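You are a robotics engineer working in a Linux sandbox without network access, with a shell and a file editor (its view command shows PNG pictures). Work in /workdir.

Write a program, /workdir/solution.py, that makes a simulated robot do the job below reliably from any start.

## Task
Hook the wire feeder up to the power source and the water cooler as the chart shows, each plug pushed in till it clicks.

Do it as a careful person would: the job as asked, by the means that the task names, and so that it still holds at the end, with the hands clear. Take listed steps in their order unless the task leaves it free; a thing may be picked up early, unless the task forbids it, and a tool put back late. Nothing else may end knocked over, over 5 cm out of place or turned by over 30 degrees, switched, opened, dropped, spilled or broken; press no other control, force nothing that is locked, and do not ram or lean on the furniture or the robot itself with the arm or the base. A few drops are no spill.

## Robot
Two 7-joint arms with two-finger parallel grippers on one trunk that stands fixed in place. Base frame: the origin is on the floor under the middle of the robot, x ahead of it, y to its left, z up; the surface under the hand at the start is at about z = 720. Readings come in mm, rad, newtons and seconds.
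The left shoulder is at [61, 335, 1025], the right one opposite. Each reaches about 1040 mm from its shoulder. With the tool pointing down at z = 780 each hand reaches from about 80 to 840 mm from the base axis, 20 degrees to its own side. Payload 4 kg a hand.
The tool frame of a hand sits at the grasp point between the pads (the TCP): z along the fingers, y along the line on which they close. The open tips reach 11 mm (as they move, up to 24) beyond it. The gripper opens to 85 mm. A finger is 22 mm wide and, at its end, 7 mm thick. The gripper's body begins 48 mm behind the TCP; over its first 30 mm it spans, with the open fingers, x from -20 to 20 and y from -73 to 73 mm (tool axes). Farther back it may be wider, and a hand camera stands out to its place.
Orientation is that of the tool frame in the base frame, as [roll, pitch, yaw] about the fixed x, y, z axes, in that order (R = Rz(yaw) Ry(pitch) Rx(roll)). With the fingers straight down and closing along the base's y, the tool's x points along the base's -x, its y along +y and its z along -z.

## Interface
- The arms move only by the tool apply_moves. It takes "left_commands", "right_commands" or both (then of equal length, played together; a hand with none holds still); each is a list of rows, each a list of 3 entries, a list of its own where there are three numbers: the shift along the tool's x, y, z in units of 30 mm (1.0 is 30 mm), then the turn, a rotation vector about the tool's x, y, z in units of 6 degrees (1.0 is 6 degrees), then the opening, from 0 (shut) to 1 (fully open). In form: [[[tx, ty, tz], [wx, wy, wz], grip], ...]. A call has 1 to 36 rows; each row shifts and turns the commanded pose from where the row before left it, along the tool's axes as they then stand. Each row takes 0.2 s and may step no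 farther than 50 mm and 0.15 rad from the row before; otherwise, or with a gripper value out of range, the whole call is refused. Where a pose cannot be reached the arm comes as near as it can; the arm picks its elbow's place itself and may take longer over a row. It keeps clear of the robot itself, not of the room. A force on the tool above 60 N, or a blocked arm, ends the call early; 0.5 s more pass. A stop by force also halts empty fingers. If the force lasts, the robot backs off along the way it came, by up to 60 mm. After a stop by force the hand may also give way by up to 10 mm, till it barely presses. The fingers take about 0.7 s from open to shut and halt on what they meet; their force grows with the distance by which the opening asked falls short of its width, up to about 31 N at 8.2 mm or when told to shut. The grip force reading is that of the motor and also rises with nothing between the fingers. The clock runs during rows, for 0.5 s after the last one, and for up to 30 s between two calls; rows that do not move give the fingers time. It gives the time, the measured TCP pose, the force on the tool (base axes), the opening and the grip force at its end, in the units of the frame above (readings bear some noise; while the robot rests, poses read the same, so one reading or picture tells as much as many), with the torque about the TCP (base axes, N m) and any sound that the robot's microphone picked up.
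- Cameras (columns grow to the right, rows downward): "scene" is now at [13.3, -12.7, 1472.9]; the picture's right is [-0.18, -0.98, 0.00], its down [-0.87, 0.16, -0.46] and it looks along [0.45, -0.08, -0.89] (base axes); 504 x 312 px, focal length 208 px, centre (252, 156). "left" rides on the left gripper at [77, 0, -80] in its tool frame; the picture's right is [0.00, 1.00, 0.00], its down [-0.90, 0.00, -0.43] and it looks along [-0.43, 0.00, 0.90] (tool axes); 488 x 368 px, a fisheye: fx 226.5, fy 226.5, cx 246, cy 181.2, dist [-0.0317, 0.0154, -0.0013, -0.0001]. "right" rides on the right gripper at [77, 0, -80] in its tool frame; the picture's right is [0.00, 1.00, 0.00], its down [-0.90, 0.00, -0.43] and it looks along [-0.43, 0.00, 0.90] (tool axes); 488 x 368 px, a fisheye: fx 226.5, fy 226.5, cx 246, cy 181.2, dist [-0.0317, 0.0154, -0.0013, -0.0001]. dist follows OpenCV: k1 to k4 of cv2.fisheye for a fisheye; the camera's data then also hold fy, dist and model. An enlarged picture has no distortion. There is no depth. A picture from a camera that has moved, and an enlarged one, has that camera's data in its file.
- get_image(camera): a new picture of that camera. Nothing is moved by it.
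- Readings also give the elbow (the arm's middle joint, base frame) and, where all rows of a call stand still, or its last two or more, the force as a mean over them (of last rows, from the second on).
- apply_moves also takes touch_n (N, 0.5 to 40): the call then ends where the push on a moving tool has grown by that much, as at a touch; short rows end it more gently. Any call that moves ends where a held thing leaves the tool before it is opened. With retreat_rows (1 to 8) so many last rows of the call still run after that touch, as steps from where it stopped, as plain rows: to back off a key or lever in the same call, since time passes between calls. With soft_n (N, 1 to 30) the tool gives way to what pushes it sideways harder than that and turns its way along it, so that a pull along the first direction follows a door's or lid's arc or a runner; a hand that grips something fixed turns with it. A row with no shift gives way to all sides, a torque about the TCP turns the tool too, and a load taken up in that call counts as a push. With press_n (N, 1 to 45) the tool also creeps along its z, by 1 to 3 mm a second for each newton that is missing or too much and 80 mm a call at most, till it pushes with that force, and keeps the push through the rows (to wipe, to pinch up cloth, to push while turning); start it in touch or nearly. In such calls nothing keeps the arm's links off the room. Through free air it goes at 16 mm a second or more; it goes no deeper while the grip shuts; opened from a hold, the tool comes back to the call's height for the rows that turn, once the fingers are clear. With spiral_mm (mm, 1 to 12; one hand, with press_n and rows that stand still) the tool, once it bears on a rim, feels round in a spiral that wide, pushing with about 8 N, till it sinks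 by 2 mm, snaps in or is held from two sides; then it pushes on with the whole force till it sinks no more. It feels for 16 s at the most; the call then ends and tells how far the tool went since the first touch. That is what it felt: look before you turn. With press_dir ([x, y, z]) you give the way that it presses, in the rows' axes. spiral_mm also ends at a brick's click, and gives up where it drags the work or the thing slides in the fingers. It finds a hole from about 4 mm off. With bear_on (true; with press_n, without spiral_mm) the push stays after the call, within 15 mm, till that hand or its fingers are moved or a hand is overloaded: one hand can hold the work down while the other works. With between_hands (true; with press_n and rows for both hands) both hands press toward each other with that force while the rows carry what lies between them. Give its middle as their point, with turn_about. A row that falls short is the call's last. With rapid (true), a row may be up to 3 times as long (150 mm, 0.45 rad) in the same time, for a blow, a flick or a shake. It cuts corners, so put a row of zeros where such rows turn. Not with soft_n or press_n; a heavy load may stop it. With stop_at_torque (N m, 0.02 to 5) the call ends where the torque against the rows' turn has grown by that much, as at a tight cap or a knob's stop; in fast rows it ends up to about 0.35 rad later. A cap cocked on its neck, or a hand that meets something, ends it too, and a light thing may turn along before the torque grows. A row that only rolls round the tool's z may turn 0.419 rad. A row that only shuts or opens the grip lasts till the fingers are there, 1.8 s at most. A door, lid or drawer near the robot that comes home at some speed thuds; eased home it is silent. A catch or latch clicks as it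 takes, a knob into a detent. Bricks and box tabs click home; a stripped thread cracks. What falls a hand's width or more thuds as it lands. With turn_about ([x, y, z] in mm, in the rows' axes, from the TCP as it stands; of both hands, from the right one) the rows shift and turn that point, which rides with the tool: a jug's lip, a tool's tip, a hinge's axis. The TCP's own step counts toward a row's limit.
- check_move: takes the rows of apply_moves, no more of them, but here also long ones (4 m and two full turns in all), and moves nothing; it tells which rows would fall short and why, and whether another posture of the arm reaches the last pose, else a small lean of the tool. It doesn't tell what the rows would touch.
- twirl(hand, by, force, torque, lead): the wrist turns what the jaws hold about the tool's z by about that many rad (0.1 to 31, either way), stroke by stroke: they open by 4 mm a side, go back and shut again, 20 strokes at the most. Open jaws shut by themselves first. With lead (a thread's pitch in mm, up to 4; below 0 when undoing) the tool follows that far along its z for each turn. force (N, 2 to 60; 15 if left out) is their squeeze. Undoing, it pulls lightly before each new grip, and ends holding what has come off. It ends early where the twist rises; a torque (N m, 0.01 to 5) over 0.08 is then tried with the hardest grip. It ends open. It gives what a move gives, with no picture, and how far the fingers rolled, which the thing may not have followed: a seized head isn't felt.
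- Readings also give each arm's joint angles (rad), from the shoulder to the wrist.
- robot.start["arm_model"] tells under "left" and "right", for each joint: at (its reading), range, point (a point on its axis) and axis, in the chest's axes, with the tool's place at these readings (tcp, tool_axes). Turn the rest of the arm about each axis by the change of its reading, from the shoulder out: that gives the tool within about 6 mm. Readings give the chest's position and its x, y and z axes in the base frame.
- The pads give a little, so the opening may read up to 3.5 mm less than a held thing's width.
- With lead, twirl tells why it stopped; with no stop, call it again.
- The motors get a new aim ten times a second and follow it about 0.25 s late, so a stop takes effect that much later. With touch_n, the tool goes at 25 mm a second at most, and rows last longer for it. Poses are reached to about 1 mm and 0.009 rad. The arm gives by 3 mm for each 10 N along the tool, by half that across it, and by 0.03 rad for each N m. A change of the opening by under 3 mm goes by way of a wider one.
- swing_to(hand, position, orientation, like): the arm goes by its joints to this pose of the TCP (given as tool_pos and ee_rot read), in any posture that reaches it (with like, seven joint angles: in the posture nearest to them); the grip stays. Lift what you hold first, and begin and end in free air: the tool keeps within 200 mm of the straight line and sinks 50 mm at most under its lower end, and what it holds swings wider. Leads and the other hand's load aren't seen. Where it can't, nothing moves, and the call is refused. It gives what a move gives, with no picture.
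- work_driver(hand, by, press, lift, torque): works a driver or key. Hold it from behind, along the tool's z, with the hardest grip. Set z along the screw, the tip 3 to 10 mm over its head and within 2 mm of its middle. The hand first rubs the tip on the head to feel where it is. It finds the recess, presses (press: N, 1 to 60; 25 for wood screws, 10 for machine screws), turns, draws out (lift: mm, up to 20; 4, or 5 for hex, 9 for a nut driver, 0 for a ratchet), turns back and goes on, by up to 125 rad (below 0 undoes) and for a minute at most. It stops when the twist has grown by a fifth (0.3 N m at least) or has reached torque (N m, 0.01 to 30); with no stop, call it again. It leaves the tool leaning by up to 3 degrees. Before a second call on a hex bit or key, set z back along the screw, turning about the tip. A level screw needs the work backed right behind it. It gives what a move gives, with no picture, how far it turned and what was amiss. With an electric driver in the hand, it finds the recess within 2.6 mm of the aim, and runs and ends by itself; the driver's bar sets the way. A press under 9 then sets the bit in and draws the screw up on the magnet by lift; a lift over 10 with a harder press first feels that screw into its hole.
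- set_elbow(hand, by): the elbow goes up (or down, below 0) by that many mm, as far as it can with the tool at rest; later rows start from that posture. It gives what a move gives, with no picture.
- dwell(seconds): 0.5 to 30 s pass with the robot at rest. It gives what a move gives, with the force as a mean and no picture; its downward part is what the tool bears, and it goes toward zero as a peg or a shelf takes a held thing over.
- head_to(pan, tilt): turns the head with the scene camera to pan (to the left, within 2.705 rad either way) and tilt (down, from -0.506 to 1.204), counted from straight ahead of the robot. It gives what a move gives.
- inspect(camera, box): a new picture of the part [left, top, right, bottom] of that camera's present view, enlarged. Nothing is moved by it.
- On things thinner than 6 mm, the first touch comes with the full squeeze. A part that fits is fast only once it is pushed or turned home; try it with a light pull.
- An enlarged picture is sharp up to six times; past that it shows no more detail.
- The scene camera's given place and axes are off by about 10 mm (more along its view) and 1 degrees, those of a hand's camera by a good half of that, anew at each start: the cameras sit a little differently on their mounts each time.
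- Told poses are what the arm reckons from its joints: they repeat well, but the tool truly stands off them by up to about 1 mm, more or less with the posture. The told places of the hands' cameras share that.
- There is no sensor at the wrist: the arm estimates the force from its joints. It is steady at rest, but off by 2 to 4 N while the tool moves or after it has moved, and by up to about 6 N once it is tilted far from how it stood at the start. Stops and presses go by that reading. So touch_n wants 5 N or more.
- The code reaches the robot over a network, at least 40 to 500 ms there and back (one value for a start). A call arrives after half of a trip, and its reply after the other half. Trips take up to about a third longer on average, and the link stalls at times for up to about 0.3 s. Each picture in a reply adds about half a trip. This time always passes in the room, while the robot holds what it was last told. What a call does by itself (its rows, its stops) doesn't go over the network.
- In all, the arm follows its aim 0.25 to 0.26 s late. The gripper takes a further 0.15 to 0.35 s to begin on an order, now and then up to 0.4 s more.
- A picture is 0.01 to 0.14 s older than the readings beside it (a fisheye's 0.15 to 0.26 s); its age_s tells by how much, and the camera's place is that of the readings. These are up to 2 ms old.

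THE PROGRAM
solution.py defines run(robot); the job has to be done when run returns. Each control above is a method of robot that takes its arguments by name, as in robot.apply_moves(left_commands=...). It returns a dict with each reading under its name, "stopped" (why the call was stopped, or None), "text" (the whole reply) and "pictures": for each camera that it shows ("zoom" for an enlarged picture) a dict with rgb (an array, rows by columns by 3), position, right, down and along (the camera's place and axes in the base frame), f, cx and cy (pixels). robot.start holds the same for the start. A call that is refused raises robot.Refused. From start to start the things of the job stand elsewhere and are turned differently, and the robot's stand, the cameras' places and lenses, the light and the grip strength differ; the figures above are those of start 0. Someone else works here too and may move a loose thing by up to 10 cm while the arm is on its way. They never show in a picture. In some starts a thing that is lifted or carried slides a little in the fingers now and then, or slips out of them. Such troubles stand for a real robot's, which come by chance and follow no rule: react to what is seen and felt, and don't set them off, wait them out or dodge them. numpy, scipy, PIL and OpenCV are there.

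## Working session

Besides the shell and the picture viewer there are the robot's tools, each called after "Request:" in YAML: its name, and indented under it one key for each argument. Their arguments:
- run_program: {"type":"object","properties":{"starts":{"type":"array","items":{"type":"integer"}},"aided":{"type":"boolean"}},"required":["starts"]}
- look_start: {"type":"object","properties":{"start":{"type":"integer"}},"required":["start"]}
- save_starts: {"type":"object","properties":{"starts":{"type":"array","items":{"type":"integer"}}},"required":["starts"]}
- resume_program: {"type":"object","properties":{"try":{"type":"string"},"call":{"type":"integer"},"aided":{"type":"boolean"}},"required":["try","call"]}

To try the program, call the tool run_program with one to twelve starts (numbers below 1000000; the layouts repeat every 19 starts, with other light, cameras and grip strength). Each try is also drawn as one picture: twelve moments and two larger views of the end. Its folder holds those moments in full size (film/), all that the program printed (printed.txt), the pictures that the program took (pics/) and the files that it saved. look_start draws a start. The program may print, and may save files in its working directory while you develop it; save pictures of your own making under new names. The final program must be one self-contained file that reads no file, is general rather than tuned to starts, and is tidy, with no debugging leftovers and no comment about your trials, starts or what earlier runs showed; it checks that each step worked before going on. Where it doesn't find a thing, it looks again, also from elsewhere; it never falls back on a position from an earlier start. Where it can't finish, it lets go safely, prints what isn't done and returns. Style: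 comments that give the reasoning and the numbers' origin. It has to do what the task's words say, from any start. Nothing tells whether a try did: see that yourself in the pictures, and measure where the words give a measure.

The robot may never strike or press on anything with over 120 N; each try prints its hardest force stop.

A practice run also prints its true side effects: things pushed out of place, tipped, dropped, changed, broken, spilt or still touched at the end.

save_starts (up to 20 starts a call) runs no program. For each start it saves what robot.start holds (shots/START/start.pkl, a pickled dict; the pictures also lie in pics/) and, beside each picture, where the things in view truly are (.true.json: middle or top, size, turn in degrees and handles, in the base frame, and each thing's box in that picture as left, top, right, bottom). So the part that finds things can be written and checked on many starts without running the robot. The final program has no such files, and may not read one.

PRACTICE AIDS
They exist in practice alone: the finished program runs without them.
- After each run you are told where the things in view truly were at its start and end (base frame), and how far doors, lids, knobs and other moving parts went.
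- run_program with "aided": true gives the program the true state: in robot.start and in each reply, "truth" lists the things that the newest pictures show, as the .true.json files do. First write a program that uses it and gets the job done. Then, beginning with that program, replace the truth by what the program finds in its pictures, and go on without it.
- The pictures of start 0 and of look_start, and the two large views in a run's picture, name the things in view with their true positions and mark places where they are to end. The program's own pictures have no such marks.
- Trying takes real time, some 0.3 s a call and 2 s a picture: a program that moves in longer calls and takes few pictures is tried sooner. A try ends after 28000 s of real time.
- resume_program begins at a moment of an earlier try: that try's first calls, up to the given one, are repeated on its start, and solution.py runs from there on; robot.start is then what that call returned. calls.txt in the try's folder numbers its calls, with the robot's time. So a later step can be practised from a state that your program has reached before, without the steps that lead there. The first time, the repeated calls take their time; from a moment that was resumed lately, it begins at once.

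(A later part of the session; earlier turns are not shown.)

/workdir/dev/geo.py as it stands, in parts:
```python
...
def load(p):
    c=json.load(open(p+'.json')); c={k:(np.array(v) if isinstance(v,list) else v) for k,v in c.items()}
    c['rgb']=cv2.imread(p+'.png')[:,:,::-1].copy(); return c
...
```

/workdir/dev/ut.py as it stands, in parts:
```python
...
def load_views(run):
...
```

```bash
cd /workdir && cat dev/build.py dev/ut.py dev/mont.py dev/t_find.py dev/t_maps.py dev/collect.py dev/posture.py
```

```text
"""build.py [final] [extra files] : joins src/*.py into solution.py (and dev/sol.py for offline use)"""
import glob,sys,re
args=sys.argv[1:]; final='final' in args; extra=[a for a in args if a!='final']
fs=sorted(glob.glob('/workdir/src/[1-9]*.py'))
txt=''.join(open(f).read() for f in fs+extra)
if final:
    txt=''.join(l for l in txt.splitlines(True) if '#DBG' not in l).rstrip()+'\n'
else:
    txt=open('/workdir/src/05_dbg.py').read()+txt
    open('/workdir/dev/sol.py','w').write(txt)
open('/workdir/solution.py','w').write(txt)
compile(txt,'solution.py','exec')
import sys,pickle,time
sys.path.insert(0,'/workdir/dev')
from sol import *
from mont import mont
def load_views(run):
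    out={}
    with open(f'/workdir/runs/{run}/views.pkl','rb') as f:
        while True:
            try:d=pickle.load(f)
            except EOFError:break
            pic=d['pic'];pic['rgb']=cv2.imdecode(np.frombuffer(pic['png'],np.uint8),1)[:,:,::-1]
            v=View(pic,d.get('mount'));v.d=d;v.num=d['num']
            if 'side' in d:
                v.tool_pos,v.tool_frame,v.opening=d['pos'],d['frame'],d['width'];v.side=d['side']
                v.machines={k:Machine(k,*m) for k,m in d['machines'].items()}
            out[d['num']]=v
    return out
def true_plugs(v,colour):
    o=[]
    for t in v.d['truth']:
        if t['name'].startswith(colour):
            fr=turned(np.radians(t['yaw']+90),np.radians(t['tilt']-90))
            o.append(Plug(colour,np.array(t['centre'])-1.5*fr[:,0],fr))
    return o
def draw(v,plugs,scale=1,im=None,col=(0,255,0)):
    if im is None: im=cv2.resize(np.clip(v.rgb,0,255).astype(np.uint8)[:,:,::-1],None,fx=scale,fy=scale,interpolation=cv2.INTER_CUBIC).copy()
    for p in plugs:
        for P in (prism(p.radius/np.cos(np.pi/8),-HALF_BODY,HALF_BODY,8),prism(LEADS[p.colour].pin_radius,HALF_BODY,HALF_BODY+PIN_LENGTH,16)):
            uv=v.project(p.place(P))*scale-0.5
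            cv2.polylines(im,[cv2.convexHull((uv*8).astype(np.int32))],True,col,1,cv2.LINE_AA,3)
    if hasattr(v,'num'):cv2.putText(im,str(v.num),(3,14),0,0.5,(255,255,0),1)
    return im
def err(p,T):
    t=min(T,key=lambda t:np.linalg.norm(t.middle-p.middle))
    return np.r_[(p.middle-t.middle)@t.frame,np.degrees(wrapped(p.yaw-t.yaw)),np.degrees(p.rise-t.rise)]
import cv2,glob,numpy as np,sys
def mont(fs,out,cols=3,W=None,H=None,label=True):
    ims=[cv2.imread(f) if isinstance(f,str) else f for f in fs]
    W=W or max(i.shape[1] for i in ims); H=H or max(i.shape[0] for i in ims)
    o=[]
    for f,i in zip(fs,ims):
        s=min(W/i.shape[1],H/i.shape[0])
        if s<1 or (label==2): i=cv2.resize(i,None,fx=s,fy=s,interpolation=cv2.INTER_AREA if s<1 else cv2.INTER_CUBIC)
        t=np.zeros((H,W,3),np.uint8);t[:i.shape[0],:i.shape[1]]=i[:H,:W]
        if label and isinstance(f,str): cv2.putText(t,f.split('/')[-1],(3,12),0,0.4,(0,255,0),1)
        o.append(t)
    while len(o)%cols:o.append(np.zeros((H,W,3),np.uint8))
    cv2.imwrite(out,np.vstack([np.hstack(o[k:k+cols]) for k in range(0,len(o),cols)]))
if __name__=='__main__':
    mont(sys.argv[3:],sys.argv[1],int(sys.argv[2]))
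from ut import *
ims=[]
for run in sys.argv[1:]:
    V=load_views(run);L=open(f'runs/{run}/log.txt').read().split('\n');ov=[];last=0
    for l in L:
        if l.startswith('      view'):last=int(l.split()[1])
        if l.startswith('survey'):ov=[];found={}
        if l.startswith('overview'):ov.append(V[last])
        if l.startswith('close'):
            c=l.split()[1];v=V[last];f=v.machines['wire feeder'].middle;o=1 if v.side=='left' else -1
            T=true_plugs(ov[0],c)
            if c not in found:
                t=time.time();ys=np.sort(f[1]+o*np.arange(-100,520,2.5))
                found[c]=find_plugs(ov,c,np.arange(f[0]-330,f[0],2.5),ys,f[2]-50)
                print(run,c,'t%.1f'%(time.time()-t),[(round(p.score,2),err(p,T).round(0).tolist()) for p in found[c]])
            pt=np.array(eval(','.join(l[l.index('['):].replace('[ ','[').split())))
            p=min(found[c],key=lambda p:np.linalg.norm(p.middle-pt))
            t=time.time();p1=fit_plug(ov,p,[10,10,10,.3,.3]);p2=fit_plug(ov+[v],p1,[10,10,10,.3,.3])
            print('   ',err(p1,T),round(p1.score,2),err(p2,T),round(p2.score,2),'t%.1f'%(time.time()-t))
            if len(ims)<8:ims.append(draw(v,[p2]))
mont(ims,'v/a.png',4,400,400)
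from ut import *
V=load_views(sys.argv[1]);ims=[]
for n in sys.argv[2:]:
    v=V[int(n)];m=colour_maps(v);ims.append(draw(v,[]))
    im=sum(m[c][...,None]*np.array(k) for c,k in dict(yellow=(0,255,255),red=(0,0,255),blue=(255,80,0),black=(150,150,150)).items())
    im[...,1]+=60*hidden_by_hand(v);ims.append(np.clip(im,0,255).astype(np.uint8))
mont(ims,'v/b.png',4,400,400 if max(i.shape[0] for i in ims)>400 else 302)
def run(robot):
    arms={s:Arm(robot,s) for s in ('left','right')}
    for a in arms.values(): a.park()
    rough=spot_machines(robot)
    dbg('rough',[m.middle for m in rough.values()])
    whole=View(robot.get_image(camera='scene')['pictures']['scene'])
    r=robot.inspect(camera='scene',box=whole.box_round(corners(rough['wire feeder'].middle+[165,0,190],[60,160,90]))); dbg_view(None,View(r['pictures']['zoom']),r); dbg('chart')
    plugs=_TRUTH['plugs']
    for a in arms.values():
        survey(a,rough)
        f=a.machines['wire feeder'].middle
        for dy in (270,90):
            a.travel((f+[-110,dy*a.outward,170],tool_frame())); a.look(); dbg('overview')
        for t in plugs:
            c=t['name'].split()[0]
            if LEADS[c].hand!=a.side: continue
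            yaw=np.radians(t['yaw']+90); p=np.array(t['centre'],float)
            q=p+[0,0,95]+turned(yaw)@[10,0,0]; q[0]=min(q[0],f[0]-45)
            a.travel((q,tool_frame(yaw))); a.look(corners(p,[50,50,20])); dbg('close',c,p)
        a.park()
def run(robot):
    arms={s:Arm(robot,s) for s in ('left','right')}
    def J(a,r,tag): dbg(tag,a.side,np.array(r[a.side+'_joint angles']),np.array(r[a.side+'_elbow']).round(),a.pos,np.degrees(a.angles(a.frame)).round(),r['time'],r['stopped'])
    def swing(a,p,like,fr=tool_frame()):
        try:
            r=robot.swing_to(hand=a.side,position=[float(x) for x in p],orientation=Rotation.from_matrix(fr).as_euler('xyz').tolist(),like=like)
        except robot.Refused as e:
            dbg('refused',a.side,e); return False
        a.read(r);a.aim_pos,a.aim_frame=a.pos,a.frame;J(a,r,'swung');return True
    for a in arms.values():
        o=a.outward
        J(a,robot.start,'start')
        a.angles=lambda fr:np.array(Rotation.from_matrix(fr @ FINGERS_DOWN).as_euler('ZYX'))*[1,-1,1]
        a.move(([380,350*o,1080],tool_frame()))
        like=[-0.7,0.5,-1.1,1.6,0.5-np.pi,-1.4,2.6-np.pi]
        if not swing(a,[380,400*o,1080],like):
            swing(a,[380,400*o,1080],[-0.7,0.5,-1.1,1.6,0.5,1.4,2.6]); swing(a,[380,400*o,1080],like)
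    for a in arms.values():
        o=a.outward
        for p,yaw,rise in [([450,400,900],0,0),([500,420,830],-1.5,0),([500,420,830],1.5,0),([400,0,830],2.5,0),([400,-60,830],-2.3,0),([500,-60,830],0,0.4),([500,380,830],0,0.4),([340,200,800],0,0),([450,450,990],0,0)]:
            r=a.move((np.array(p)*[1,o,1],tool_frame(yaw*o,rise)),step=40);J(a,r,f'{p} {yaw} {rise}')
```

```bash
cd /workdir && ls shots/0 shots/0/pics v; ls runs/008_start20; cat runs/009_start33/log.txt | cut -c1-220 | grep -v "      mv" | head -40
```

```text
shots/0:
pics
start.pkl

shots/0/pics:
000_left.json
000_left.png
000_left.true.json
000_right.json
000_right.png
000_right.true.json
000_scene.json
000_scene.png
000_scene.true.json

v:
a.png
b.png
scenes0.png
scenes1.png
calls.txt
film
film.png
log.txt
pics
printed.txt
solution.py
views.pkl
start left [ 0.62  0.48  1.04  1.6  -0.42  1.31 -2.66] [ 227.  222. 1396.] [ 498.1  357.9 1002.3] [ 0. -0.  0.] 0.0 None
refused left it found no way there; nothing moved
swung left [-1.36  0.45 -1.65  1.68  0.45  1.51  2.82] [  84.  505. 1407.] [ 380.1  399.9 1080.3] [-0. -0.  0.] 19.9 None
refused left it found no way there; nothing moved
start right [ 0.32  0.41 -0.4   1.31  0.16  1.45  2.44] [ 220. -284. 1411.] [ 453.2  -77.2 1065.3] [ 0. -0.  0.] 0.0 None
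swung right [-1.33  0.23 -1.35  1.68 -2.92 -1.42 -0.04] [  71. -418. 1436.] [ 380.6 -400.2 1080.2] [ 0. -0. -0.] 35.2 None
[450, 400, 900] 0 0 left [-0.95  0.75 -1.25  1.87  0.79  1.14  2.54] [ 216.  565. 1337.] [449.4 399.6 899.1] [-0. -0.  0.] 37.2 None
[500, 420, 830] -1.5 0 left [-0.82  1.61 -2.06  1.83  1.48  2.05  3.06] [ 336.  648. 1015.] [480.9 412.2 855.8] [-53.   0.   0.] 40.3 None
[500, 420, 830] 1.5 0 left [-0.94  1.15 -1.53  1.82  1.17  1.44  0.24] [ 275.  646. 1202.] [480.7 412.2 855.9] [118.   0.   0.] 46.0 None
[400, 0, 830] 2.5 0 left [ 0.18  1.22 -1.19  0.89  1.06  1.52 -0.9 ] [ 448.  269. 1177.] [619.8   5.  856.3] [175.  -0.   0.] 49.8 None
[400, -60, 830] -2.3 0 left [ 0.31  1.44 -1.78  0.63  1.67  1.84  2.97] [ 460.  214. 1086.] [631.8 -23.6 855.5] [-44.  -2.   1.] 58.4 None
[500, -60, 830] 0 0.4 left [ 0.38  1.35 -1.36  0.54  1.57  1.91  0.84] [ 444.  189. 1123.] [653.1  57.2 867.8] [84. 22. -1.] 63.4 None
[500, 380, 830] 0 0.4 left [ 0.38  0.98 -1.34  2.03  0.89  1.49 -0.51] [ 385.  212. 1265.] [218.1 105.8 854.2] [85. 23. -0.] 67.2 None
[340, 200, 800] 0 0 left [ 0.27  1.18 -1.35  1.55  1.17  1.37 -0.07] [ 435.  236. 1191.] [381.  -69.7 825.6] [84. -0. -0.] 70.2 None
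[450, 450, 990] 0 0 left [ 0.08  0.67 -1.9   1.98  0.64  1.45 -0.49] [ 317.  324. 1358.] [ 142.3   64.  1013.8] [84. -0. -0.] 72.8 None
[450, 400, 900] 0 0 right [-0.84  0.59 -0.99  1.87 -2.56 -1.   -0.4 ] [ 207. -508. 1377.] [ 449.7 -398.7  900. ] [ 0. -0.  0.] 74.7 None
[500, 420, 830] -1.5 0 right [-0.87  0.98 -1.2   1.78 -2.13 -1.15  0.83] [ 275. -601. 1264.] [ 499.6 -419.   830.8] [86.  0.  0.] 77.9 None
[500, 420, 830] 1.5 0 right [-0.53  0.66 -0.49  1.79 -2.73 -0.79 -1.67] [ 278. -464. 1359.] [ 499.8 -419.4  830.9] [-86.  -0.   0.] 83.5 None
[400, 0, 830] 2.5 0 right [ 0.56  0.6  -0.11  1.81 -3.06 -0.74 -3.06] [ 263. -208. 1373.] [416.4 -63.  830.9] [-134.   -0.   -0.] 86.5 None
[400, -60, 830] -2.3 0 right [ 0.09  1.05 -1.26  1.69 -2.08 -1.24  0.84] [ 422. -306. 1238.] [407.5  -4.7 832.4] [141.   0.  -0.] 95.6 None
[500, -60, 830] 0 0.4 right [ 0.41  0.74 -0.56  1.77 -2.02 -0.68 -1.54] [ 321. -223. 1337.] [506.7  11.3 832.2] [ 8. 23.  0.] 100.8 None
[500, 380, 830] 0 0.4 right [-0.81  0.75 -0.8   1.94 -2.12 -0.41 -0.5 ] [ 251. -541. 1335.] [ 572.4 -423.9  830. ] [ 9. 23.  0.] 103.8 None
[340, 200, 800] 0 0 right [-0.41  0.66 -0.82  2.19 -2.3  -0.64 -0.87] [ 291. -438. 1359.] [ 386.9 -270.5  800.7] [ 9. -0.  0.] 106.2 None
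[450, 450, 990] 0 0 right [-0.89  0.72 -1.04  1.34 -2.53 -1.42  0.02] [ 226. -549. 1343.] [ 533.5 -501.5  988.6] [ 9. -0.  0.] 108.8 None
```

View /workdir/start0/pics/000_scene.png

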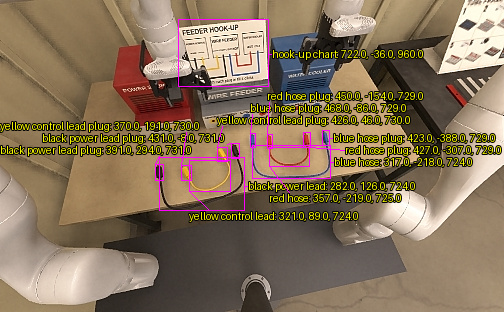

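```bash
cd /workdir && cat > dev/layouts.py <<'EOF'
import json,numpy as np
for s in range(19):
    T={}
    for c in ('scene','left','right'):
        for t in json.load(open(f'/workdir/shots/{s}/pics/000_{c}.true.json')) if isinstance(json.load(open(f'/workdir/shots/{s}/pics/000_{c}.true.json')),list) else json.load(open(f'/workdir/shots/{s}/pics/000_{c}.true.json'))['things']:
            T[(t['name'],tuple(np.round(t.get('centre',t.get('top')))))]=t
    ch=[t for t in T.values() if 'chart' in t['name']]
    c=ch[0].get('centre',ch[0].get('top'))
    print(s,'chart',c,' '.join(f"{t['name'][:3]}({t['centre'][0]:.0f},{t['centre'][1]:.0f},{t['centre'][2]:.0f};{(t['yaw']+90+180)%360-180:.0f})" for t in sorted(T.values(),key=lambda t:-t.get('centre',[0,0])[1]) if 'plug' in t['name']))
EOF
python3 dev/layouts.py; head -c 900 shots/0/pics/000_scene.true.json
```

```text
0 chart [722.0, -36.0, 960.0] bla(391,294,731;8) yel(370,191,730;21) yel(426,46,730;21) bla(431,-8,731;8) blu(468,-86,729;-9) red(450,-154,729;-8) red(427,-307,729;-8) blu(423,-388,729;-9)
1 chart [764.0, 37.0, 960.0] bla(518,390,731;5) yel(563,303,730;-18) yel(514,156,730;-18) bla(543,86,731;5) blu(514,-2,729;9) red(508,-51,729;-4) red(498,-205,729;-4) blu(560,-304,729;9)
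2 chart [773.0, -70.0, 960.0] bla(417,224,731;8) yel(531,205,730;-8) yel(511,52,730;-8) bla(463,-78,731;9) blu(517,-148,729;-20) red(503,-216,729;-5) red(489,-371,729;-5) blu(415,-435,729;-20)
{"time_s": 0.0, "things": [{"name": "black power lead", "centre": [282.0, 126.0, 724.0], "corners": [[249.0, 257.0, 724.0], [285.0, -10.0, 724.0], [398.0, -13.0, 731.0], [358.0, 290.0, 731.0]], "top_z": 731.0, "box": [159, 157, 244, 210]}, {"name": "black power lead plug", "centre": [391.0, 294.0, 731.0], "size": [22.0, 22.0, 71.0], "yaw": -82.0, "tilt": 90, "foot_top_z": [720.0, 742.0], "box": [155, 164, 163, 180]}, {"name": "black power lead plug", "centre": [431.0, -8.0, 731.0], "size": [22.0, 22.0, 71.0], "yaw": -82.0, "tilt": 90, "foot_top_z": [720.0, 742.0], "box": [231, 143, 239, 158]}, {"name": "yellow control lead", "centre": [321.0, 89.0, 724.0], "corners": [[294.0, 144.0, 723.0], [337.0, 31.0, 723.0], [394.0, 34.0, 730.0], [339.0, 179.0, 730.0]], "top_z": 730.0, "box": [189, 160, 230, 191]}, {"name": "yellow control lead plug", "centre": [370.0, 191.0, 730.0], "size": [20.0, 2Traceback (most recent call last):
  File "/workdir/dev/layouts.py", line 8, in <module>
    c=ch[0].get('centre',ch[0].get('top'))
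      ~~^^^
IndexError: list index out of range
```

View /workdir/v/scenes0.png

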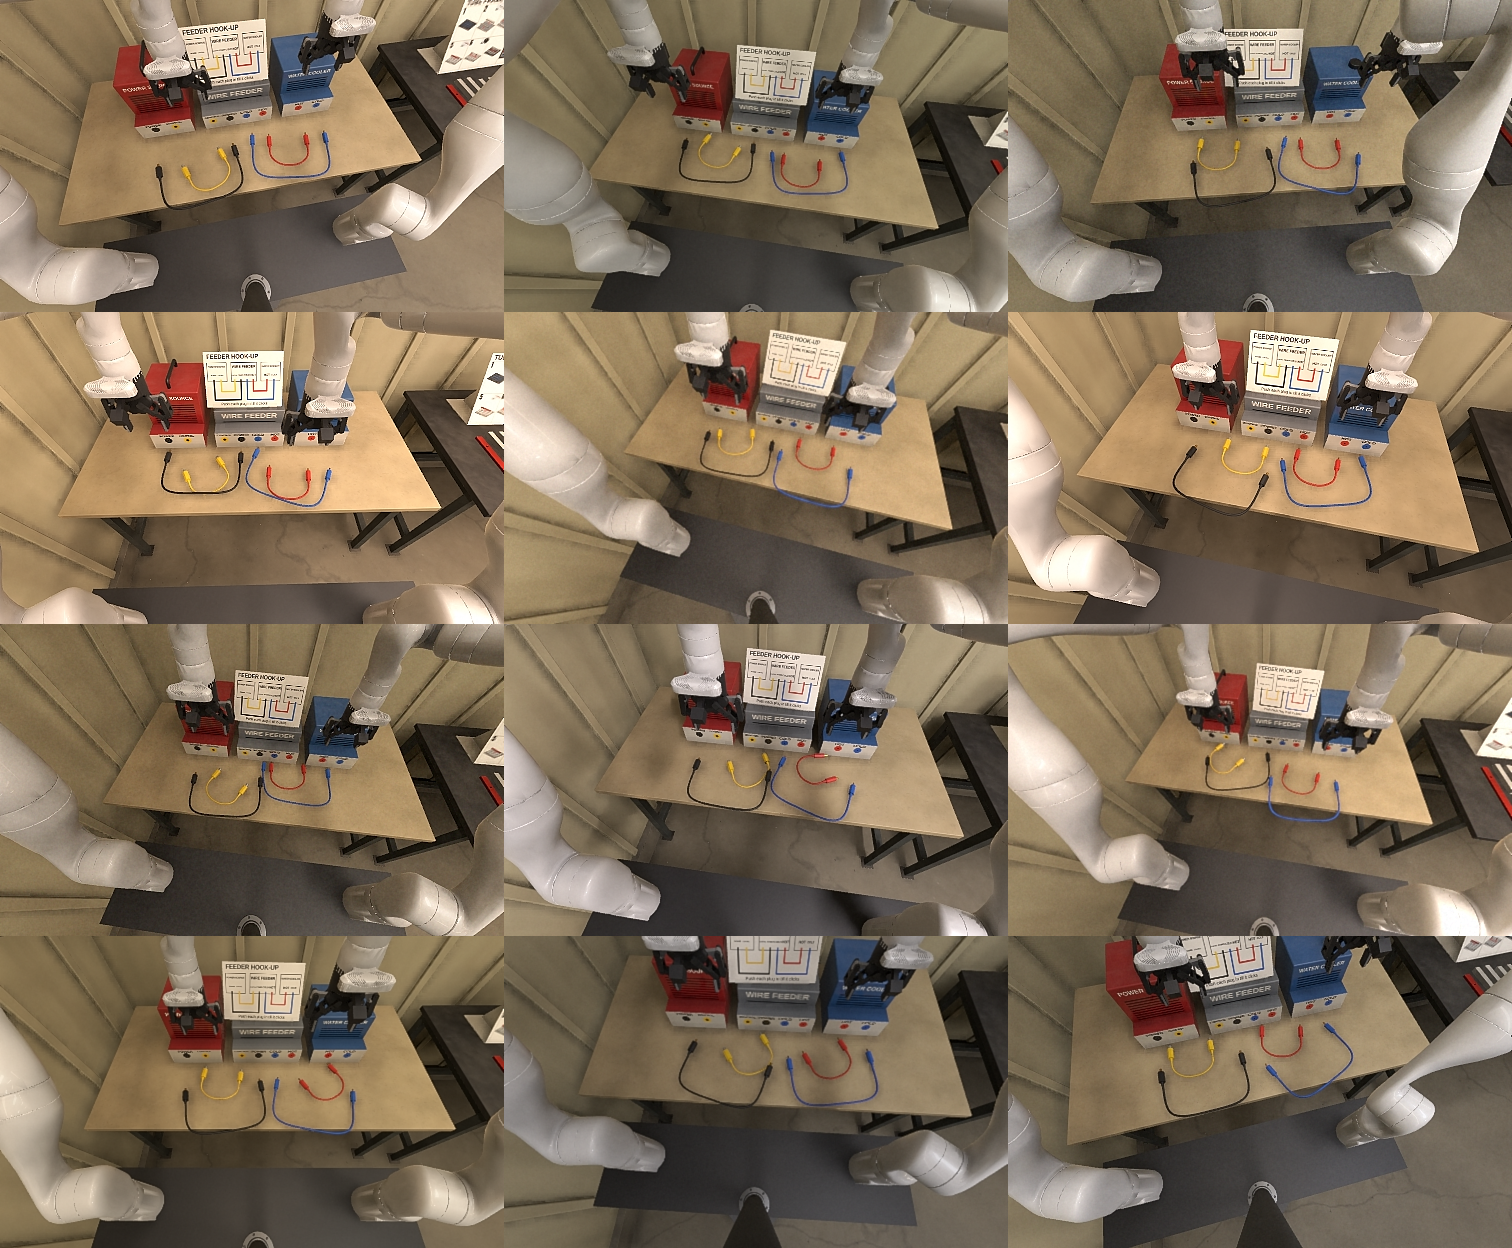

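```bash
cd /workdir && cat > dev/layouts.py <<'EOF'
import json,numpy as np
for s in range(19):
    T={}
    for c in ('scene','left','right'):
        for t in json.load(open(f'/workdir/shots/{s}/pics/000_{c}.true.json'))['things']:
            T[(t['name'],tuple(np.round(t.get('centre',t.get('top')))))]=t
    ch=[t for t in T.values() if 'chart' in t['name']]
    c=ch[0].get('centre',ch[0].get('top')) if ch else None
    print(s,c,' '.join(f"{t['name'][:3]}({t['centre'][0]:.0f},{t['centre'][1]:.0f};{(t['yaw']+90+180)%360-180:.0f})" for t in sorted(T.values(),key=lambda t:-t.get('centre',[0,0])[1]) if 'plug' in t['name']))
EOF
python3 dev/layouts.py; python3 - <<'EOF'
import pickle,numpy as np
np.set_printoptions(precision=2,suppress=True,linewidth=200)
for s in range(19):
    d=pickle.load(open(f'/workdir/shots/{s}/start.pkl','rb'))
    print(s,np.array(d['left_joint angles']),np.array(d['left_tool_pos']).round(),np.array(d['right_joint angles']),np.array(d['right_tool_pos']).round())
m=d['arm_model']
for j in m['left']['joints'] if 'joints' in m['left'] else m['left'].items(): print(j)
print([k for k in d.keys()]); print(m['left'].keys())
EOF
```

```text
0 [722.0, -36.0, 960.0] bla(391,294;8) yel(370,191;21) yel(426,46;21) bla(431,-8;8) blu(468,-86;-9) red(450,-154;-8) red(427,-307;-8) blu(423,-388;-9)
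1 [764.0, 37.0, 960.0] bla(518,390;5) yel(563,303;-18) yel(514,156;-18) bla(543,86;5) blu(514,-2;9) red(508,-51;-4) red(498,-205;-4) blu(560,-304;9)
2 [773.0, -70.0, 960.0] bla(417,224;8) yel(531,205;-8) yel(511,52;-8) bla(463,-78;9) blu(517,-148;-20) red(503,-216;-5) red(489,-371;-5) blu(415,-435;-20)
3 None bla(657,348;-3) yel(558,256;25) yel(625,127;31) bla(647,44;-3) blu(670,-21;-23) red(571,-68;-7) red(552,-222;-7) blu(553,-302;-23)
4 [842.0, 46.0, 960.0] bla(529,400;3) yel(555,349;15) yel(595,199;15) bla(548,95;4) blu(508,49;-3) red(595,-23;-3) red(587,-178;-3) blu(492,-255;-3)
5 [831.0, 48.0, 960.0] bla(533,366;-13) yel(597,242;-3) yel(589,87;-3) bla(464,68;-13) blu(543,10;15) red(605,-36;-6) red(589,-190;-6) blu(624,-284;15)
6 [781.0, 23.0, 960.0] bla(465,327;3) yel(504,234;-27) yel(434,96;-27) bla(484,23;4) blu(576,15;0) red(574,-21;3) red(583,-175;3) blu(572,-290;-1)
7 [888.0, 10.0, 960.0] bla(579,325;-3) yel(587,184;25) yel(651,43;24) bla(561,21;-3) blu(645,-30;-18) red(701,-186;-80) red(578,-230;-65) blu(541,-310;-16)
8 None bla(573,381;14) yel(674,349;-33) yel(589,219;-33) bla(645,85;14) blu(501,52;3) red(587,-12;-12) red(555,-164;-12) blu(523,-249;5)
9 [782.0, -24.0, 960.0] bla(440,283;9) yel(550,221;-7) yel(533,67;-7) bla(487,-19;9) blu(497,-84;-11) red(495,-195;31) red(575,-328;31) blu(439,-383;-11)
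10 [724.0, -19.0, 960.0] bla(467,265;-17) yel(438,128;29) yel(514,-7;30) bla(380,-27;-17) blu(415,-104;9) red(442,-168;26) red(511,-307;26) blu(463,-406;9)
11 [716.0, -71.0, 960.0] bla(421,259;1) yel(512,216;-1) yel(510,61;-1) bla(424,-46;1) blu(350,-140;24) red(526,-149;-14) red(487,-299;-14) blu(476,-418;24)
12 None bla(641,418;4) yel(604,332;-17) yel(561,183;-17) bla(653,114;4) blu(615,57;-1) red(593,-33;27) red(664,-170;28) blu(609,-248;-1)
13 [738.0, -21.0, 960.0] bla(467,266;2) yel(381,162;32) yel(464,31;32) bla(478,-39;2) blu(467,-94;12) red(427,-169;31) red(507,-301;31) blu(529,-393;12)
14 [770.0, 45.0, 960.0] bla(484,396;3) yel(432,197;-13) bla(476,90;5) yel(398,45;-16) blu(520,4;-5) red(487,-75;3) red(495,-230;3) blu(496,-300;-5)
15 [722.0, 29.0, 960.0] bla(385,315;-1) yel(473,245;-4) yel(461,90;-4) bla(379,10;-1) blu(493,-16;4) red(433,-75;-22) red(392,-209;-13) blu(514,-321;4)
16 [730.0, -40.0, 960.0] bla(512,266;-16) yel(489,188;-8) yel(466,34;-8) bla(429,-27;-16) blu(386,-97;12) red(416,-154;0) red(417,-309;0) blu(451,-395;12)
17 [737.0, 5.0, 960.0] bla(465,330;-4) yel(440,244;0) yel(440,89;0) bla(444,26;-4) blu(445,-47;11) red(480,-109;11) red(509,-262;11) blu(503,-346;11)
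18 [739.0, 54.0, 960.0] bla(437,362;18) yel(451,285;21) yel(508,141;21) bla(530,72;17) blu(419,52;-5) red(451,-15;9) red(477,-168;10) blu(393,-252;-5)
0 [ 0.2   0.41 -0.51  1.45  0.2   1.33  2.42] [ 449.   98. 1030.] [-0.73  0.59 -1.44  1.51  0.59  1.54  2.44] [ 462. -287. 1062.]
1 [ 0.84  0.23  1.03  1.57 -0.2   1.45 -2.94] [ 442.  315. 1086.] [-0.13  0.55 -0.82  1.3   0.39  1.45  2.49] [ 516. -171. 1043.]
2 [ 0.37  0.41 -0.35  1.19  0.13  1.56  2.45] [ 455.   70. 1101.] [ 0.61  0.5   1.21  1.5  -0.46  1.46 -2.54] [ 495. -393. 1047.]
3 [-0.53  0.44 -1.05  1.44  0.38  1.48  2.63] [ 474.  266. 1073.] [-0.06  0.36 -0.73  1.5   0.24  1.38  2.45] [ 436. -142. 1051.]
4 [-0.16  0.13 -0.53  1.53  0.07  1.5   2.77] [ 400.  226. 1110.] [ 0.12  0.38 -0.56  1.45  0.2   1.38  2.45] [ 445. -116. 1048.]
5 [-0.22  0.45 -0.7   1.49  0.29  1.31  2.63] [ 496.  224. 1017.] [-0.07  0.53 -0.71  1.31  0.34  1.43  2.53] [ 517. -167. 1040.]
6 [-0.02  0.24 -0.53  1.49  0.12  1.45  2.62] [ 424.  178. 1088.] [-0.43  0.57 -1.08  1.52  0.51  1.36  2.45] [ 492. -230. 1010.]
7 [-0.    0.28 -0.59  1.42  0.16  1.48  2.56] [ 432.  158. 1094.] [-0.18  0.52 -0.83  1.33  0.38  1.44  2.51] [ 511. -185. 1044.]
8 [-0.38  0.41 -0.82  1.51  0.3   1.36  2.68] [ 480.  253. 1039.] [-0.06  0.33 -0.7   1.49  0.21  1.4   2.49] [ 434. -150. 1063.]
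9 [-0.17  0.58 -0.85  1.4   0.44  1.36  2.45] [ 515.  174. 1007.] [-0.24  0.29 -0.85  1.44  0.21  1.51  2.53] [ 423. -179. 1103.]
10 [-0.09  0.3  -0.69  1.51  0.2   1.39  2.52] [ 430.  162. 1063.] [-0.62  0.59 -1.26  1.58  0.57  1.39  2.44] [ 475. -266. 1014.]
11 [ 0.39  0.42 -0.3   1.36  0.12  1.39  2.46] [ 454.   72. 1044.] [ 2.09 -0.69  1.34  1.65  0.67  1.65  2.4 ] [ 426. -338. 1073.]
12 [-0.58  0.31 -0.9   1.44  0.24  1.51  2.82] [ 454.  299. 1100.] [ 0.02  0.37 -0.66  1.47  0.23  1.38  2.45] [ 441. -131. 1051.]
13 [ 0.22  0.36 -0.46  1.32  0.15  1.5   2.48] [ 447.  107. 1088.] [-0.76  0.5  -1.38  1.43  0.49  1.6   2.57] [ 456. -296. 1101.]
14 [-0.12  0.36 -0.48  1.42  0.16  1.41  2.78] [ 489.  236. 1060.] [ 0.18  0.38 -0.51  1.38  0.18  1.43  2.46] [ 448. -107. 1066.]
15 [-0.    0.23 -0.51  1.47  0.11  1.47  2.63] [ 424.  179. 1096.] [-0.06  0.34 -0.72  1.46  0.22  1.43  2.47] [ 436. -146. 1070.]
16 [ 0.15  0.29 -0.42  1.44  0.12  1.44  2.57] [ 437.  144. 1079.] [-0.63  0.57 -1.27  1.57  0.56  1.41  2.46] [ 473. -269. 1025.]
17 [-0.05  0.29 -0.66  1.41  0.18  1.51  2.54] [ 431.  161. 1102.] [-0.43  0.58 -1.11  1.5   0.53  1.39  2.43] [ 495. -226. 1015.]
18 [ 2.32 -0.76  1.35  1.51  0.76  1.77  2.27] [ 457.  294. 1091.] [ 0.05  0.37 -0.64  1.44  0.22  1.41  2.45] [ 442. -125. 1060.]
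('at', [2.32042, -0.76201, 1.34687, 1.50657, 0.7566, 1.77046, 2.2719])
('range', [[-3.05433, 3.05433], [-2.19911, 2.19911], [-3.05433, 3.05433], [0.03491, 2.53073], [-3.05433, 3.05433], [-2.04204, 2.04204], [-3.05433, 3.05433]])
('point', [[60.0, 330.0, -128.4], [63.9, 326.3, 0.0], [167.6, 428.3, 152.2], [262.5, 532.3, 308.7], [390.3, 374.1, 354.5], [457.2, 294.7, 375.7], [457.2, 294.4, 208.2]])
('axis', [[0.0, 0.0, -1.0], [0.7319, -0.6814, 0.0], [0.4705, 0.5053, 0.7234], [0.6432, 0.3649, -0.6732], [0.6331, -0.7479, 0.1994], [0.7633, 0.646, -0.0007], [0.0003, -0.0013, -1.0]])
('slides', [False, False, False, False, False, False, False])
('tcp', [457.2, 294.2, 66.2])
('tool_axes', [[-1.0, -0.0013, -0.0003], [-0.0013, 1.0, -0.0013], [0.0003, -0.0013, -1.0]])
['stopped', 'text', 'time', 'left_tool_pos', 'left_ee_rot', 'left_force', 'left_ft_torque', 'left_gripper_width', 'left_finger_force', 'left_joint angles', 'left_elbow', 'right_tool_pos', 'right_ee_rot', 'right_force', 'right_ft_torque', 'right_gripper_width', 'right_finger_force', 'right_joint angles', 'right_elbow', 'chest position', 'chest axes', 'head pan, tilt', 'pictures', 'arm_model']
dict_keys(['at', 'range', 'point', 'axis', 'slides', 'tcp', 'tool_axes'])
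```

```bash
cd /workdir && for r in 005 006; do echo == $r; cut -c1-260 runs/${r}_start16/printed.txt | head -70; done; sed -n '/def run/,$p' runs/006_start16/solution.py
```

```text
== 005
   left 2.9 [486.8, 188.5, 800.0] [-3.141, 0.002, 3.005] F [2.1, -1.3, -0.4] w 43.2 0.1 stop None []
      truth [489.0, 188.0, 730.0] -98.0 90 [720.0, 740.0]
      truth [466.0, 34.0, 730.0] -98.0 90 [720.0, 740.0]
   left 5.5 [487.7, 188.2, 746.0] [3.141, -0.002, 2.997] F [1.0, -2.9, 0.8] w 43.2 0.0 stop None []
   left 7.6 [487.8, 188.3, 746.3] [3.141, 0.0, 2.997] F [1.7, -2.3, 0.7] w 20.5 28.9 stop None []
      truth [489.0, 188.0, 730.0] -98.0 90 [720.0, 741.0]
      truth [466.0, 34.0, 730.0] -98.0 90 [720.0, 740.0]
   left 9.8 [487.1, 188.4, 785.8] [-3.141, -0.007, 3.004] F [0.9, -3.0, -1.0] w 20.5 29.3 stop None []
      truth [488.0, 188.0, 770.0] -98.0 90 [759.0, 780.0]
      truth [466.0, 32.0, 731.0] -99.0 90 [719.0, 743.0]
   left 12.0 [515.9, 215.3, 785.6] [-3.141, 0.002, 3.136] F [0.6, -1.2, 0.0] w 20.5 28.2 stop None []
      truth [517.0, 215.0, 770.0] -90.0 90 [760.0, 781.0]
      truth [468.0, 36.0, 731.0] -112.0 90 [719.0, 742.0]
   left 15.0 [525.5, 215.6, 785.5] [3.14, 0.002, -3.138] F [1.8, -1.6, 0.4] w 20.5 28.5 stop None []
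      truth [526.0, 215.0, 769.0] -90.0 90 [759.0, 780.0]
      truth [468.0, 36.0, 731.0] -113.0 90 [719.0, 742.0]
   left 16.0 [528.2, 215.5, 785.7] [3.14, 0.002, -3.138] F [2.0, -1.7, -0.5] w 20.5 28.2 stop None []
      truth [529.0, 215.0, 770.0] -90.0 90 [759.0, 780.0]
      truth [468.0, 36.0, 731.0] -113.0 90 [719.0, 742.0]
   left 17.1 [529.9, 215.3, 785.6] [3.14, 0.002, -3.138] F [2.0, -0.5, -1.8] w 20.5 28.7 stop None []
      truth [531.0, 215.0, 770.0] -90.0 90 [759.0, 780.0]
      truth [468.0, 36.0, 731.0] -114.0 90 [719.0, 742.0]
   left 18.1 [531.9, 215.5, 786.1] [3.14, 0.0, -3.138] F [-0.7, -1.9, -1.3] w 20.5 28.6 stop None []
      truth [533.0, 215.0, 770.0] -90.0 90 [760.0, 780.0]
      truth [468.0, 36.0, 731.0] -114.0 90 [719.0, 742.0]
   left 19.2 [532.8, 215.6, 786.1] [3.14, 0.0, -3.138] F [-3.8, -0.3, -1.1] w 20.5 28.6 stop None []
      truth [534.0, 215.0, 770.0] -90.0 90 [760.0, 780.0]
      truth [468.0, 36.0, 731.0] -115.0 90 [719.0, 742.0]
   left 20.2 [533.6, 215.3, 785.9] [3.14, -0.002, -3.138] F [-5.2, 0.0, 1.3] w 20.5 29.0 stop None []
      truth [534.0, 215.0, 770.0] -90.0 90 [760.0, 780.0]
      truth [468.0, 36.0, 731.0] -115.0 90 [719.0, 742.0]
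   left 21.3 [536.7, 215.4, 785.8] [3.14, -0.002, -3.138] F [-3.0, -1.6, 1.1] w 20.5 28.8 stop None []
      truth [537.0, 215.0, 770.0] -90.0 90 [760.0, 780.0]
      truth [469.0, 36.0, 731.0] -115.0 90 [719.0, 742.0]
   left 22.4 [537.4, 215.7, 786.1] [3.138, -0.004, -3.138] F [-5.1, -2.4, 2.0] w 20.5 28.5 stop None []
      truth [538.0, 215.0, 770.0] -90.0 90 [760.0, 780.0]
      truth [469.0, 36.0, 731.0] -116.0 90 [719.0, 742.0]
   left 23.4 [538.1, 215.6, 786.2] [3.138, -0.004, -3.138] F [-6.1, -2.4, 3.0] w 20.5 28.9 stop None []
      truth [539.0, 215.0, 770.0] -90.0 90 [760.0, 781.0]
      truth [469.0, 36.0, 731.0] -116.0 90 [719.0, 742.0]
   left 24.5 [538.6, 215.4, 786.1] [3.138, -0.007, -3.138] F [-8.4, -1.7, 4.9] w 20.5 28.3 stop None []
      truth [539.0, 215.0, 770.0] -90.0 90 [760.0, 781.0]
      truth [469.0, 36.0, 731.0] -116.0 90 [719.0, 742.0]
   left 25.5 [539.2, 215.3, 786.3] [3.138, -0.009, -3.14] F [-10.4, -2.8, 3.6] w 20.5 28.7 stop None []
      truth [540.0, 215.0, 770.0] -90.0 90 [760.0, 781.0]
      truth [469.0, 36.0, 731.0] -116.0 90 [719.0, 742.0]
   left 26.6 [542.9, 215.5, 786.1] [3.138, -0.009, -3.14] F [-8.8, -1.3, 2.4] w 20.5 28.4 stop None []
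      >> heard: snap
      truth [544.0, 215.0, 770.0] -90.0 90 [760.0, 781.0]
      truth [469.0, 36.0, 731.0] -117.0 90 [719.0, 742.0]
   left 27.7 [543.6, 215.4, 786.2] [3.138, -0.009, -3.14] F [-10.8, -0.3, 2.8] w 20.5 28.6 stop None []
      truth [544.0, 215.0, 770.0] -90.0 90 [760.0, 781.0]
      truth [469.0, 36.0, 731.0] -117.0 90 [719.0, 742.0]
   left 28.7 [543.7, 215.4, 786.2] [3.138, -0.011, -3.14] F [-13.7, 0.0, 3.9] w 20.5 28.6 stop None []
      truth [544.0, 215.0, 770.0] -90.0 90 [760.0, 781.0]
      truth [469.0, 36.0, 731.0] -117.0 90 [719.0, 742.0]
      truth [544.0, 215.0, 770.0] -90.0 90 [760.0, 781.0]
      truth [469.0, 36.0, 731.0] -117.0 90 [719.0, 742.0]
   left 31.1 [543.6, 215.4, 786.0] [3.138, -0.005, -3.138] F [-7.0, 0.3, 1.4] w 20.5 29.0 stop None []
   left 33.0 [543.7, 215.4, 786.1] [3.138, -0.005, -3.138] F [1.2, -2.2, -1.3] w 43.2 0.0 stop None []
      truth [544.0, 215.0, 770.0] -90.0 90 [760.0, 780.0]
      truth [469.0, 36.0, 731.0] -117.0 90 [719.0, 742.0]
   left 35.2 [515.9, 165.6, 866.8] [3.14, 0.012, 3.14] F [-0.1, -1.6, -0.4] w 42.8 0.1 stop None []
      truth [544.0, 215.0, 770.0] -90.0 90 [760.0, 780.0]
      truth [469.0, 36.0, 731.0] -117.0 90 [719.0, 742.0]
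== 006
def run(robot):
    a=A(robot)
    h='left'
    def st(tag,key):
        r=a.last; log(tag,r['time'],r[h+'_tool_pos'],r[h+'_ee_rot'],'F',r[h+'_force'],'w',r[h+'_gripper_width'],r['stopped'],a.note,tr(r,key,a.pose(h)[0]))
    def shot(box=[166,150,326,310]): robot.inspect(camera=h,box=box)
    for key,c,yaw,sy in [('blue',[386,-97,729],12,-78.8),('black',[429,-27,731],-16,-8.9)]:
        Rg=Rz(np.radians(yaw))@DOWN
        c=np.array(c,float)+1.5*Rg[:,0]
        a.go(h,c+[0,0,120],Rg,g=0.42)
        a.go(h,c+[0,0,16],Rg,step=15); shot()
        a.setgrip(h,0); st('grip',key)
        a.go(h,c+[0,0,70],Rg,step=15)
        home=np.array([564.5-37-6,sy,786])
        a.go(h,home+[-20,0,0],DOWN,step=15); shot(); st('pre',key)
        for off in [(0,1.5),(0,-1.5),(1.5,0),(0,3),(-3,0),(0,-3),(4.5,0)]:
            a.go(h,home+[0,*off],DOWN,step=10); st(f'at {off}',key)
            a.do(h,[[[-2/30,0,0],[0,0,0],0]]*7,touch_n=10); st('   push',key)
        a.go(h,home+[2,3,2],DOWN,step=10); st('at spiral',key)
        a.do(h,[[[-2/30,0,0],[0,0,0],0]]*7,touch_n=5); st('   push',key)
        a.do(h,[[[0,0,0],[0,0,0],0]]*10,press_n=20,spiral_mm=5,press_dir=[-1,0,0]); st('   spiral',key); shot()
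        a.do(h,[[[0,0,0],[0,0,0],0]]*2); st('   rest',key)
        a.do(h,[[[-2/30,0,0],[0,0,0],0]]*12,touch_n=28); st('   push',key)
        a.do(h,[[[0,0,0],[0,0,0],0]]*2); st('   rest',key)
        a.do(h,[[[1/30,0,0],[0,0,0],0]]*5); st('   pull',key)
        a.do(h,[[[1/30,0,0],[0,0,0],0]]*3); st('   pull',key)
        a.do(h,[[[0,0,0],[0,0,0],0]]*2); st('   rest',key)
        a.setgrip(h,0.5); st('open',key); shot()
        p,R=a.pose(h)
        a.go(h,p+[0,0,80],DOWN)
    a.go(h,[420,-50,900],DOWN,g=1); robot.get_image(camera=h)
```

```bash
cd /workdir/dev && cat t_col.py && cd .. && python3 dev/build.py dev/collect.py && python3 dev/t_col.py 007_start7 007_start8 008_start20 008_start22 008_start25 008_start31 008_start34 2>&1 | cut -c1-250 | head -50
```

```text
from ut import *
import glob
S={}
for run in [r.split('/')[1] for r in sorted(glob.glob('runs/00[78]*'))]:
    V=load_views(run);L=open(f'runs/{run}/log.txt').read().split('\n')
    for l in L:
        if l.startswith('      view'):last=int(l.split()[1])
        if l.startswith('close'):
            c=l.split()[1];v=V[last]
            pt=np.array(eval(','.join(l[l.index('['):].replace('[ ','[').split())))
            p=min(true_plugs(v,c),key=lambda p:np.linalg.norm(p.middle-pt))
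            rgb = cv2.GaussianBlur(v.rgb, (0, 0), 0.7) + 3.0
            r, g, b = rgb[::3, ::3].reshape(-1, 3).T
            tan = (g / r > 0.70) & (g / r < 0.97) & (b / r > 0.42) & (b / r < 0.80) & (r > 0.4 * np.percentile(r, 95))
            pixels = np.c_[r, g, b][tan];bench = np.median(pixels / pixels[:, :1], axis=0) * np.percentile(pixels[:, 0], 65)
            q=rgb/bench
            def mask(rad,l):
                m=np.zeros(rgb.shape[:2],np.uint8);cv2.fillConvexPoly(m,cv2.convexHull(v.project(p.place(prism(rad,-l,l,16))).astype(np.int32)),1);return m>0
            S.setdefault(c,[]).append(q[mask(p.radius-3,17)][::7])
            o=q[mask(p.radius+14,21)&~mask(p.radius+3.5,45)]
            o=o[(abs(o[:,1]/o[:,0]-0.95)<0.2)&(o[:,2]/o[:,0]<1.5)&(o[:,0]<0.55)]
            S.setdefault('shadow',[]).append(o[::3])
ims=[]
cols=dict(shadow=(0,160,0),black=(255,255,255),yellow=(0,255,255),red=(0,0,255),blue=(255,100,0))
im=np.zeros((500,1500,3),np.uint8)
for c in cols:
    q=np.vstack(S[c]);r,g,b=q.T
    print(c,len(q),'r',np.percentile(r,[1,50,99]),'g/r',np.percentile(g/r,[1,10,50,90,99]),'b/r',np.percentile(b/r,[1,10,50,90,99]),'b/g',np.percentile(b/g,[1,10,50,90,99]))
q=np.vstack(S['shadow'])
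for lo,hi in [(0,.2),(.2,.3),(.3,.4),(.4,.55)]:
    k=(q[:,0]>lo)&(q[:,0]<hi);print(lo,k.sum(),np.percentile(q[k,2]/q[k,0],[10,50,90,99]))
print([ (np.median(x[:,0]).round(2),np.median(x[:,2]/x[:,0]).round(2)) for x in S['black']])
shadow 21589 r [0.15 0.43 0.55] g/r [0.87 0.9  0.96 1.   1.11] b/r [0.61 0.71 0.9  1.04 1.44] b/g [0.7  0.78 0.94 1.07 1.3 ]
black 16788 r [0.21 0.29 0.37] g/r [0.97 1.01 1.07 1.1  1.13] b/r [0.97 1.08 1.31 1.38 1.43] b/g [0.97 1.06 1.22 1.27 1.3 ]
yellow 10618 r [0.85 1.32 1.5 ] g/r [0.85 0.87 0.93 0.94 0.99] b/r [0.12 0.2  0.24 0.29 0.41] b/g [0.14 0.22 0.26 0.31 0.42]
red 10422 r [0.76 1.11 1.33] g/r [0.27 0.32 0.34 0.36 0.51] b/r [0.27 0.33 0.36 0.39 0.63] b/g [0.92 1.   1.07 1.12 1.23]
blue 11528 r [0.22 0.32 0.4 ] g/r [1.58 1.76 1.89 1.98 2.1 ] b/r [3.31 3.99 4.45 4.75 5.3 ] b/g [2.07 2.25 2.36 2.41 2.53]
0 899 [0.72 1.03 1.39 1.48]
0.2 2183 [0.82 1.06 1.38 1.47]
0.3 5984 [0.67 0.75 1.   1.44]
0.4 12523 [0.82 0.91 1.   1.06]
[(0.28, 1.35), (0.29, 1.35), (0.29, 1.33), (0.26, 1.29), (0.29, 1.31), (0.27, 1.32), (0.3, 1.31), (0.3, 1.32), (0.29, 1.31), (0.31, 1.33), (0.29, 1.29), (0.28, 1.29), (0.33, 1.35), (0.27, 1.29)]
```

```bash
cd /workdir && cat > dev/t_bench.py <<'EOF'
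from ut import *
for run in ['008_start20','008_start25','008_start31']:
    V=load_views(run)
    for side in ('left','right'):
        o=[]
        for v in V.values():
            if getattr(v,'side','')!=side: continue
            rgb = cv2.GaussianBlur(v.rgb, (0, 0), 0.7) + 3.0
            r, g, b = rgb[::3, ::3].reshape(-1, 3).T
            tan = (g / r > 0.70) & (g / r < 0.97) & (b / r > 0.42) & (b / r < 0.80) & (r > 0.4 * np.percentile(r, 95))
            pixels = np.c_[r, g, b][tan];m=np.median(pixels / pixels[:, :1], axis=0)
            o.append(f'{np.percentile(pixels[:, 0], 65):.0f}/{m[1]:.2f}/{m[2]:.2f}')
        print(run,side,' '.join(o))
EOF
python3 dev/t_bench.py; ls runs/005_start16/pics runs/006_start16/pics
```

```text
008_start20 left 175/0.92/0.69 203/0.92/0.70 186/0.92/0.70 172/0.92/0.70 181/0.92/0.70 173/0.91/0.68 174/0.92/0.69 166/0.92/0.69 181/0.91/0.69 174/0.92/0.70 179/0.92/0.70 123/0.90/0.67 141/0.91/0.69 145/0.91/0.68 147/0.90/0.68
008_start20 right 195/0.88/0.67 184/0.87/0.67 179/0.87/0.67 180/0.87/0.67 168/0.88/0.67 198/0.88/0.67 182/0.88/0.67 192/0.88/0.68 189/0.88/0.67 184/0.88/0.67 176/0.88/0.67 154/0.87/0.66 151/0.86/0.65 151/0.86/0.65 152/0.86/0.65
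008_start25 left 191/0.81/0.58 186/0.81/0.58 175/0.81/0.58 189/0.81/0.58 168/0.81/0.58 166/0.81/0.57 174/0.81/0.57 178/0.81/0.57 162/0.81/0.57 180/0.81/0.58 173/0.81/0.58 151/0.80/0.56 152/0.80/0.56 164/0.81/0.56 168/0.81/0.56
008_start25 right 225/0.83/0.62 184/0.83/0.61 187/0.83/0.61 194/0.83/0.60 191/0.83/0.61 234/0.83/0.62 222/0.83/0.60 206/0.84/0.63 215/0.83/0.61 204/0.83/0.62 200/0.83/0.61 160/0.83/0.60 168/0.82/0.60 152/0.82/0.59 169/0.82/0.60
008_start31 left 143/0.83/0.60 135/0.83/0.60 149/0.84/0.61 149/0.84/0.62 141/0.84/0.61 132/0.83/0.59 135/0.83/0.60 132/0.83/0.60 133/0.83/0.60 144/0.83/0.60 144/0.84/0.61 104/0.81/0.58 121/0.82/0.59 122/0.81/0.58 111/0.81/0.57
008_start31 right 212/0.86/0.66 186/0.86/0.65 205/0.86/0.65 193/0.86/0.65 185/0.86/0.65 189/0.86/0.65 185/0.86/0.65 206/0.86/0.65 205/0.87/0.67 204/0.86/0.65 215/0.86/0.66 215/0.86/0.65 160/0.85/0.63 136/0.84/0.62 161/0.85/0.63 147/0.84/0.62
runs/005_start16/pics:
000_left.json
000_left.png
000_right.json
000_right.png
000_scene.json
000_scene.png
002_zoom.json
002_zoom.png
006_zoom.json
006_zoom.png
008_zoom.json
008_zoom.png
011_zoom.json
011_zoom.png
012_scene.json
012_scene.png
030_zoom.json
030_zoom.png
033_zoom.json
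033_zoom.png
036_left.json
036_left.png
037_zoom.json
037_zoom.png

runs/006_start16/pics:
000_left.json
000_left.png
000_right.json
000_right.png
000_scene.json
000_scene.png
004_zoom.json
004_zoom.png
009_zoom.json
009_zoom.png
032_zoom.json
032_zoom.png
042_zoom.json
042_zoom.png
047_zoom.json
047_zoom.png
052_zoom.json
052_zoom.png
075_zoom.json
075_zoom.png
085_zoom.json
085_zoom.png
088_left.json
088_left.png
```

```bash
cd /workdir && python3 dev/mont.py v/a.png 3 runs/005_start16/pics/0{06,08,11}_zoom.png runs/006_start16/pics/0{09,52,75}_zoom.png && python3 -c "
import cv2;print(cv2.imread('/workdir/v/a.png').shape)"; cat runs/006_start16/pics/009_zoom.json; grep -E "pre|grip" runs/006_start16/log.txt | cut -c1-220
```

```text
(976, 1464, 3)
{"position": [423.8, -79.8, 866.6], "right": [-0.0071, 1.0, 0.0042], "down": [0.9026, 0.0046, 0.4304], "along": [0.4304, 0.0068, -0.9027], "f": 575.1, "cx": 243.8, "cy": 89.3, "age_s": 0.232}grip 7.6 [384.4, -97.3, 745.2] [-3.138, -0.002, -2.934] F [1.0, -2.3, 0.7] w 18.4 None  ([386.0, -97.0, 729.0], -78.0, 90)
pre 11.8 [501.4, -78.7, 785.7] [3.136, 0.0, -3.135] F [0.8, -0.2, -0.1] w 18.4 None  ([503.0, -79.0, 770.0], -89.0, 90)
grip 66.6 [428.0, -26.8, 747.2] [3.142, 0.0, 2.862] F [2.2, -1.9, -0.9] w 22.1 None  ([428.0, -27.0, 731.0], -106.0, 90)
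pre 70.4 [501.6, -8.3, 785.7] [-3.14, -0.005, -3.14] F [1.3, 0.5, -1.1] w 22.1 None  ([502.0, -9.0, 770.0], -90.0, 90)
```

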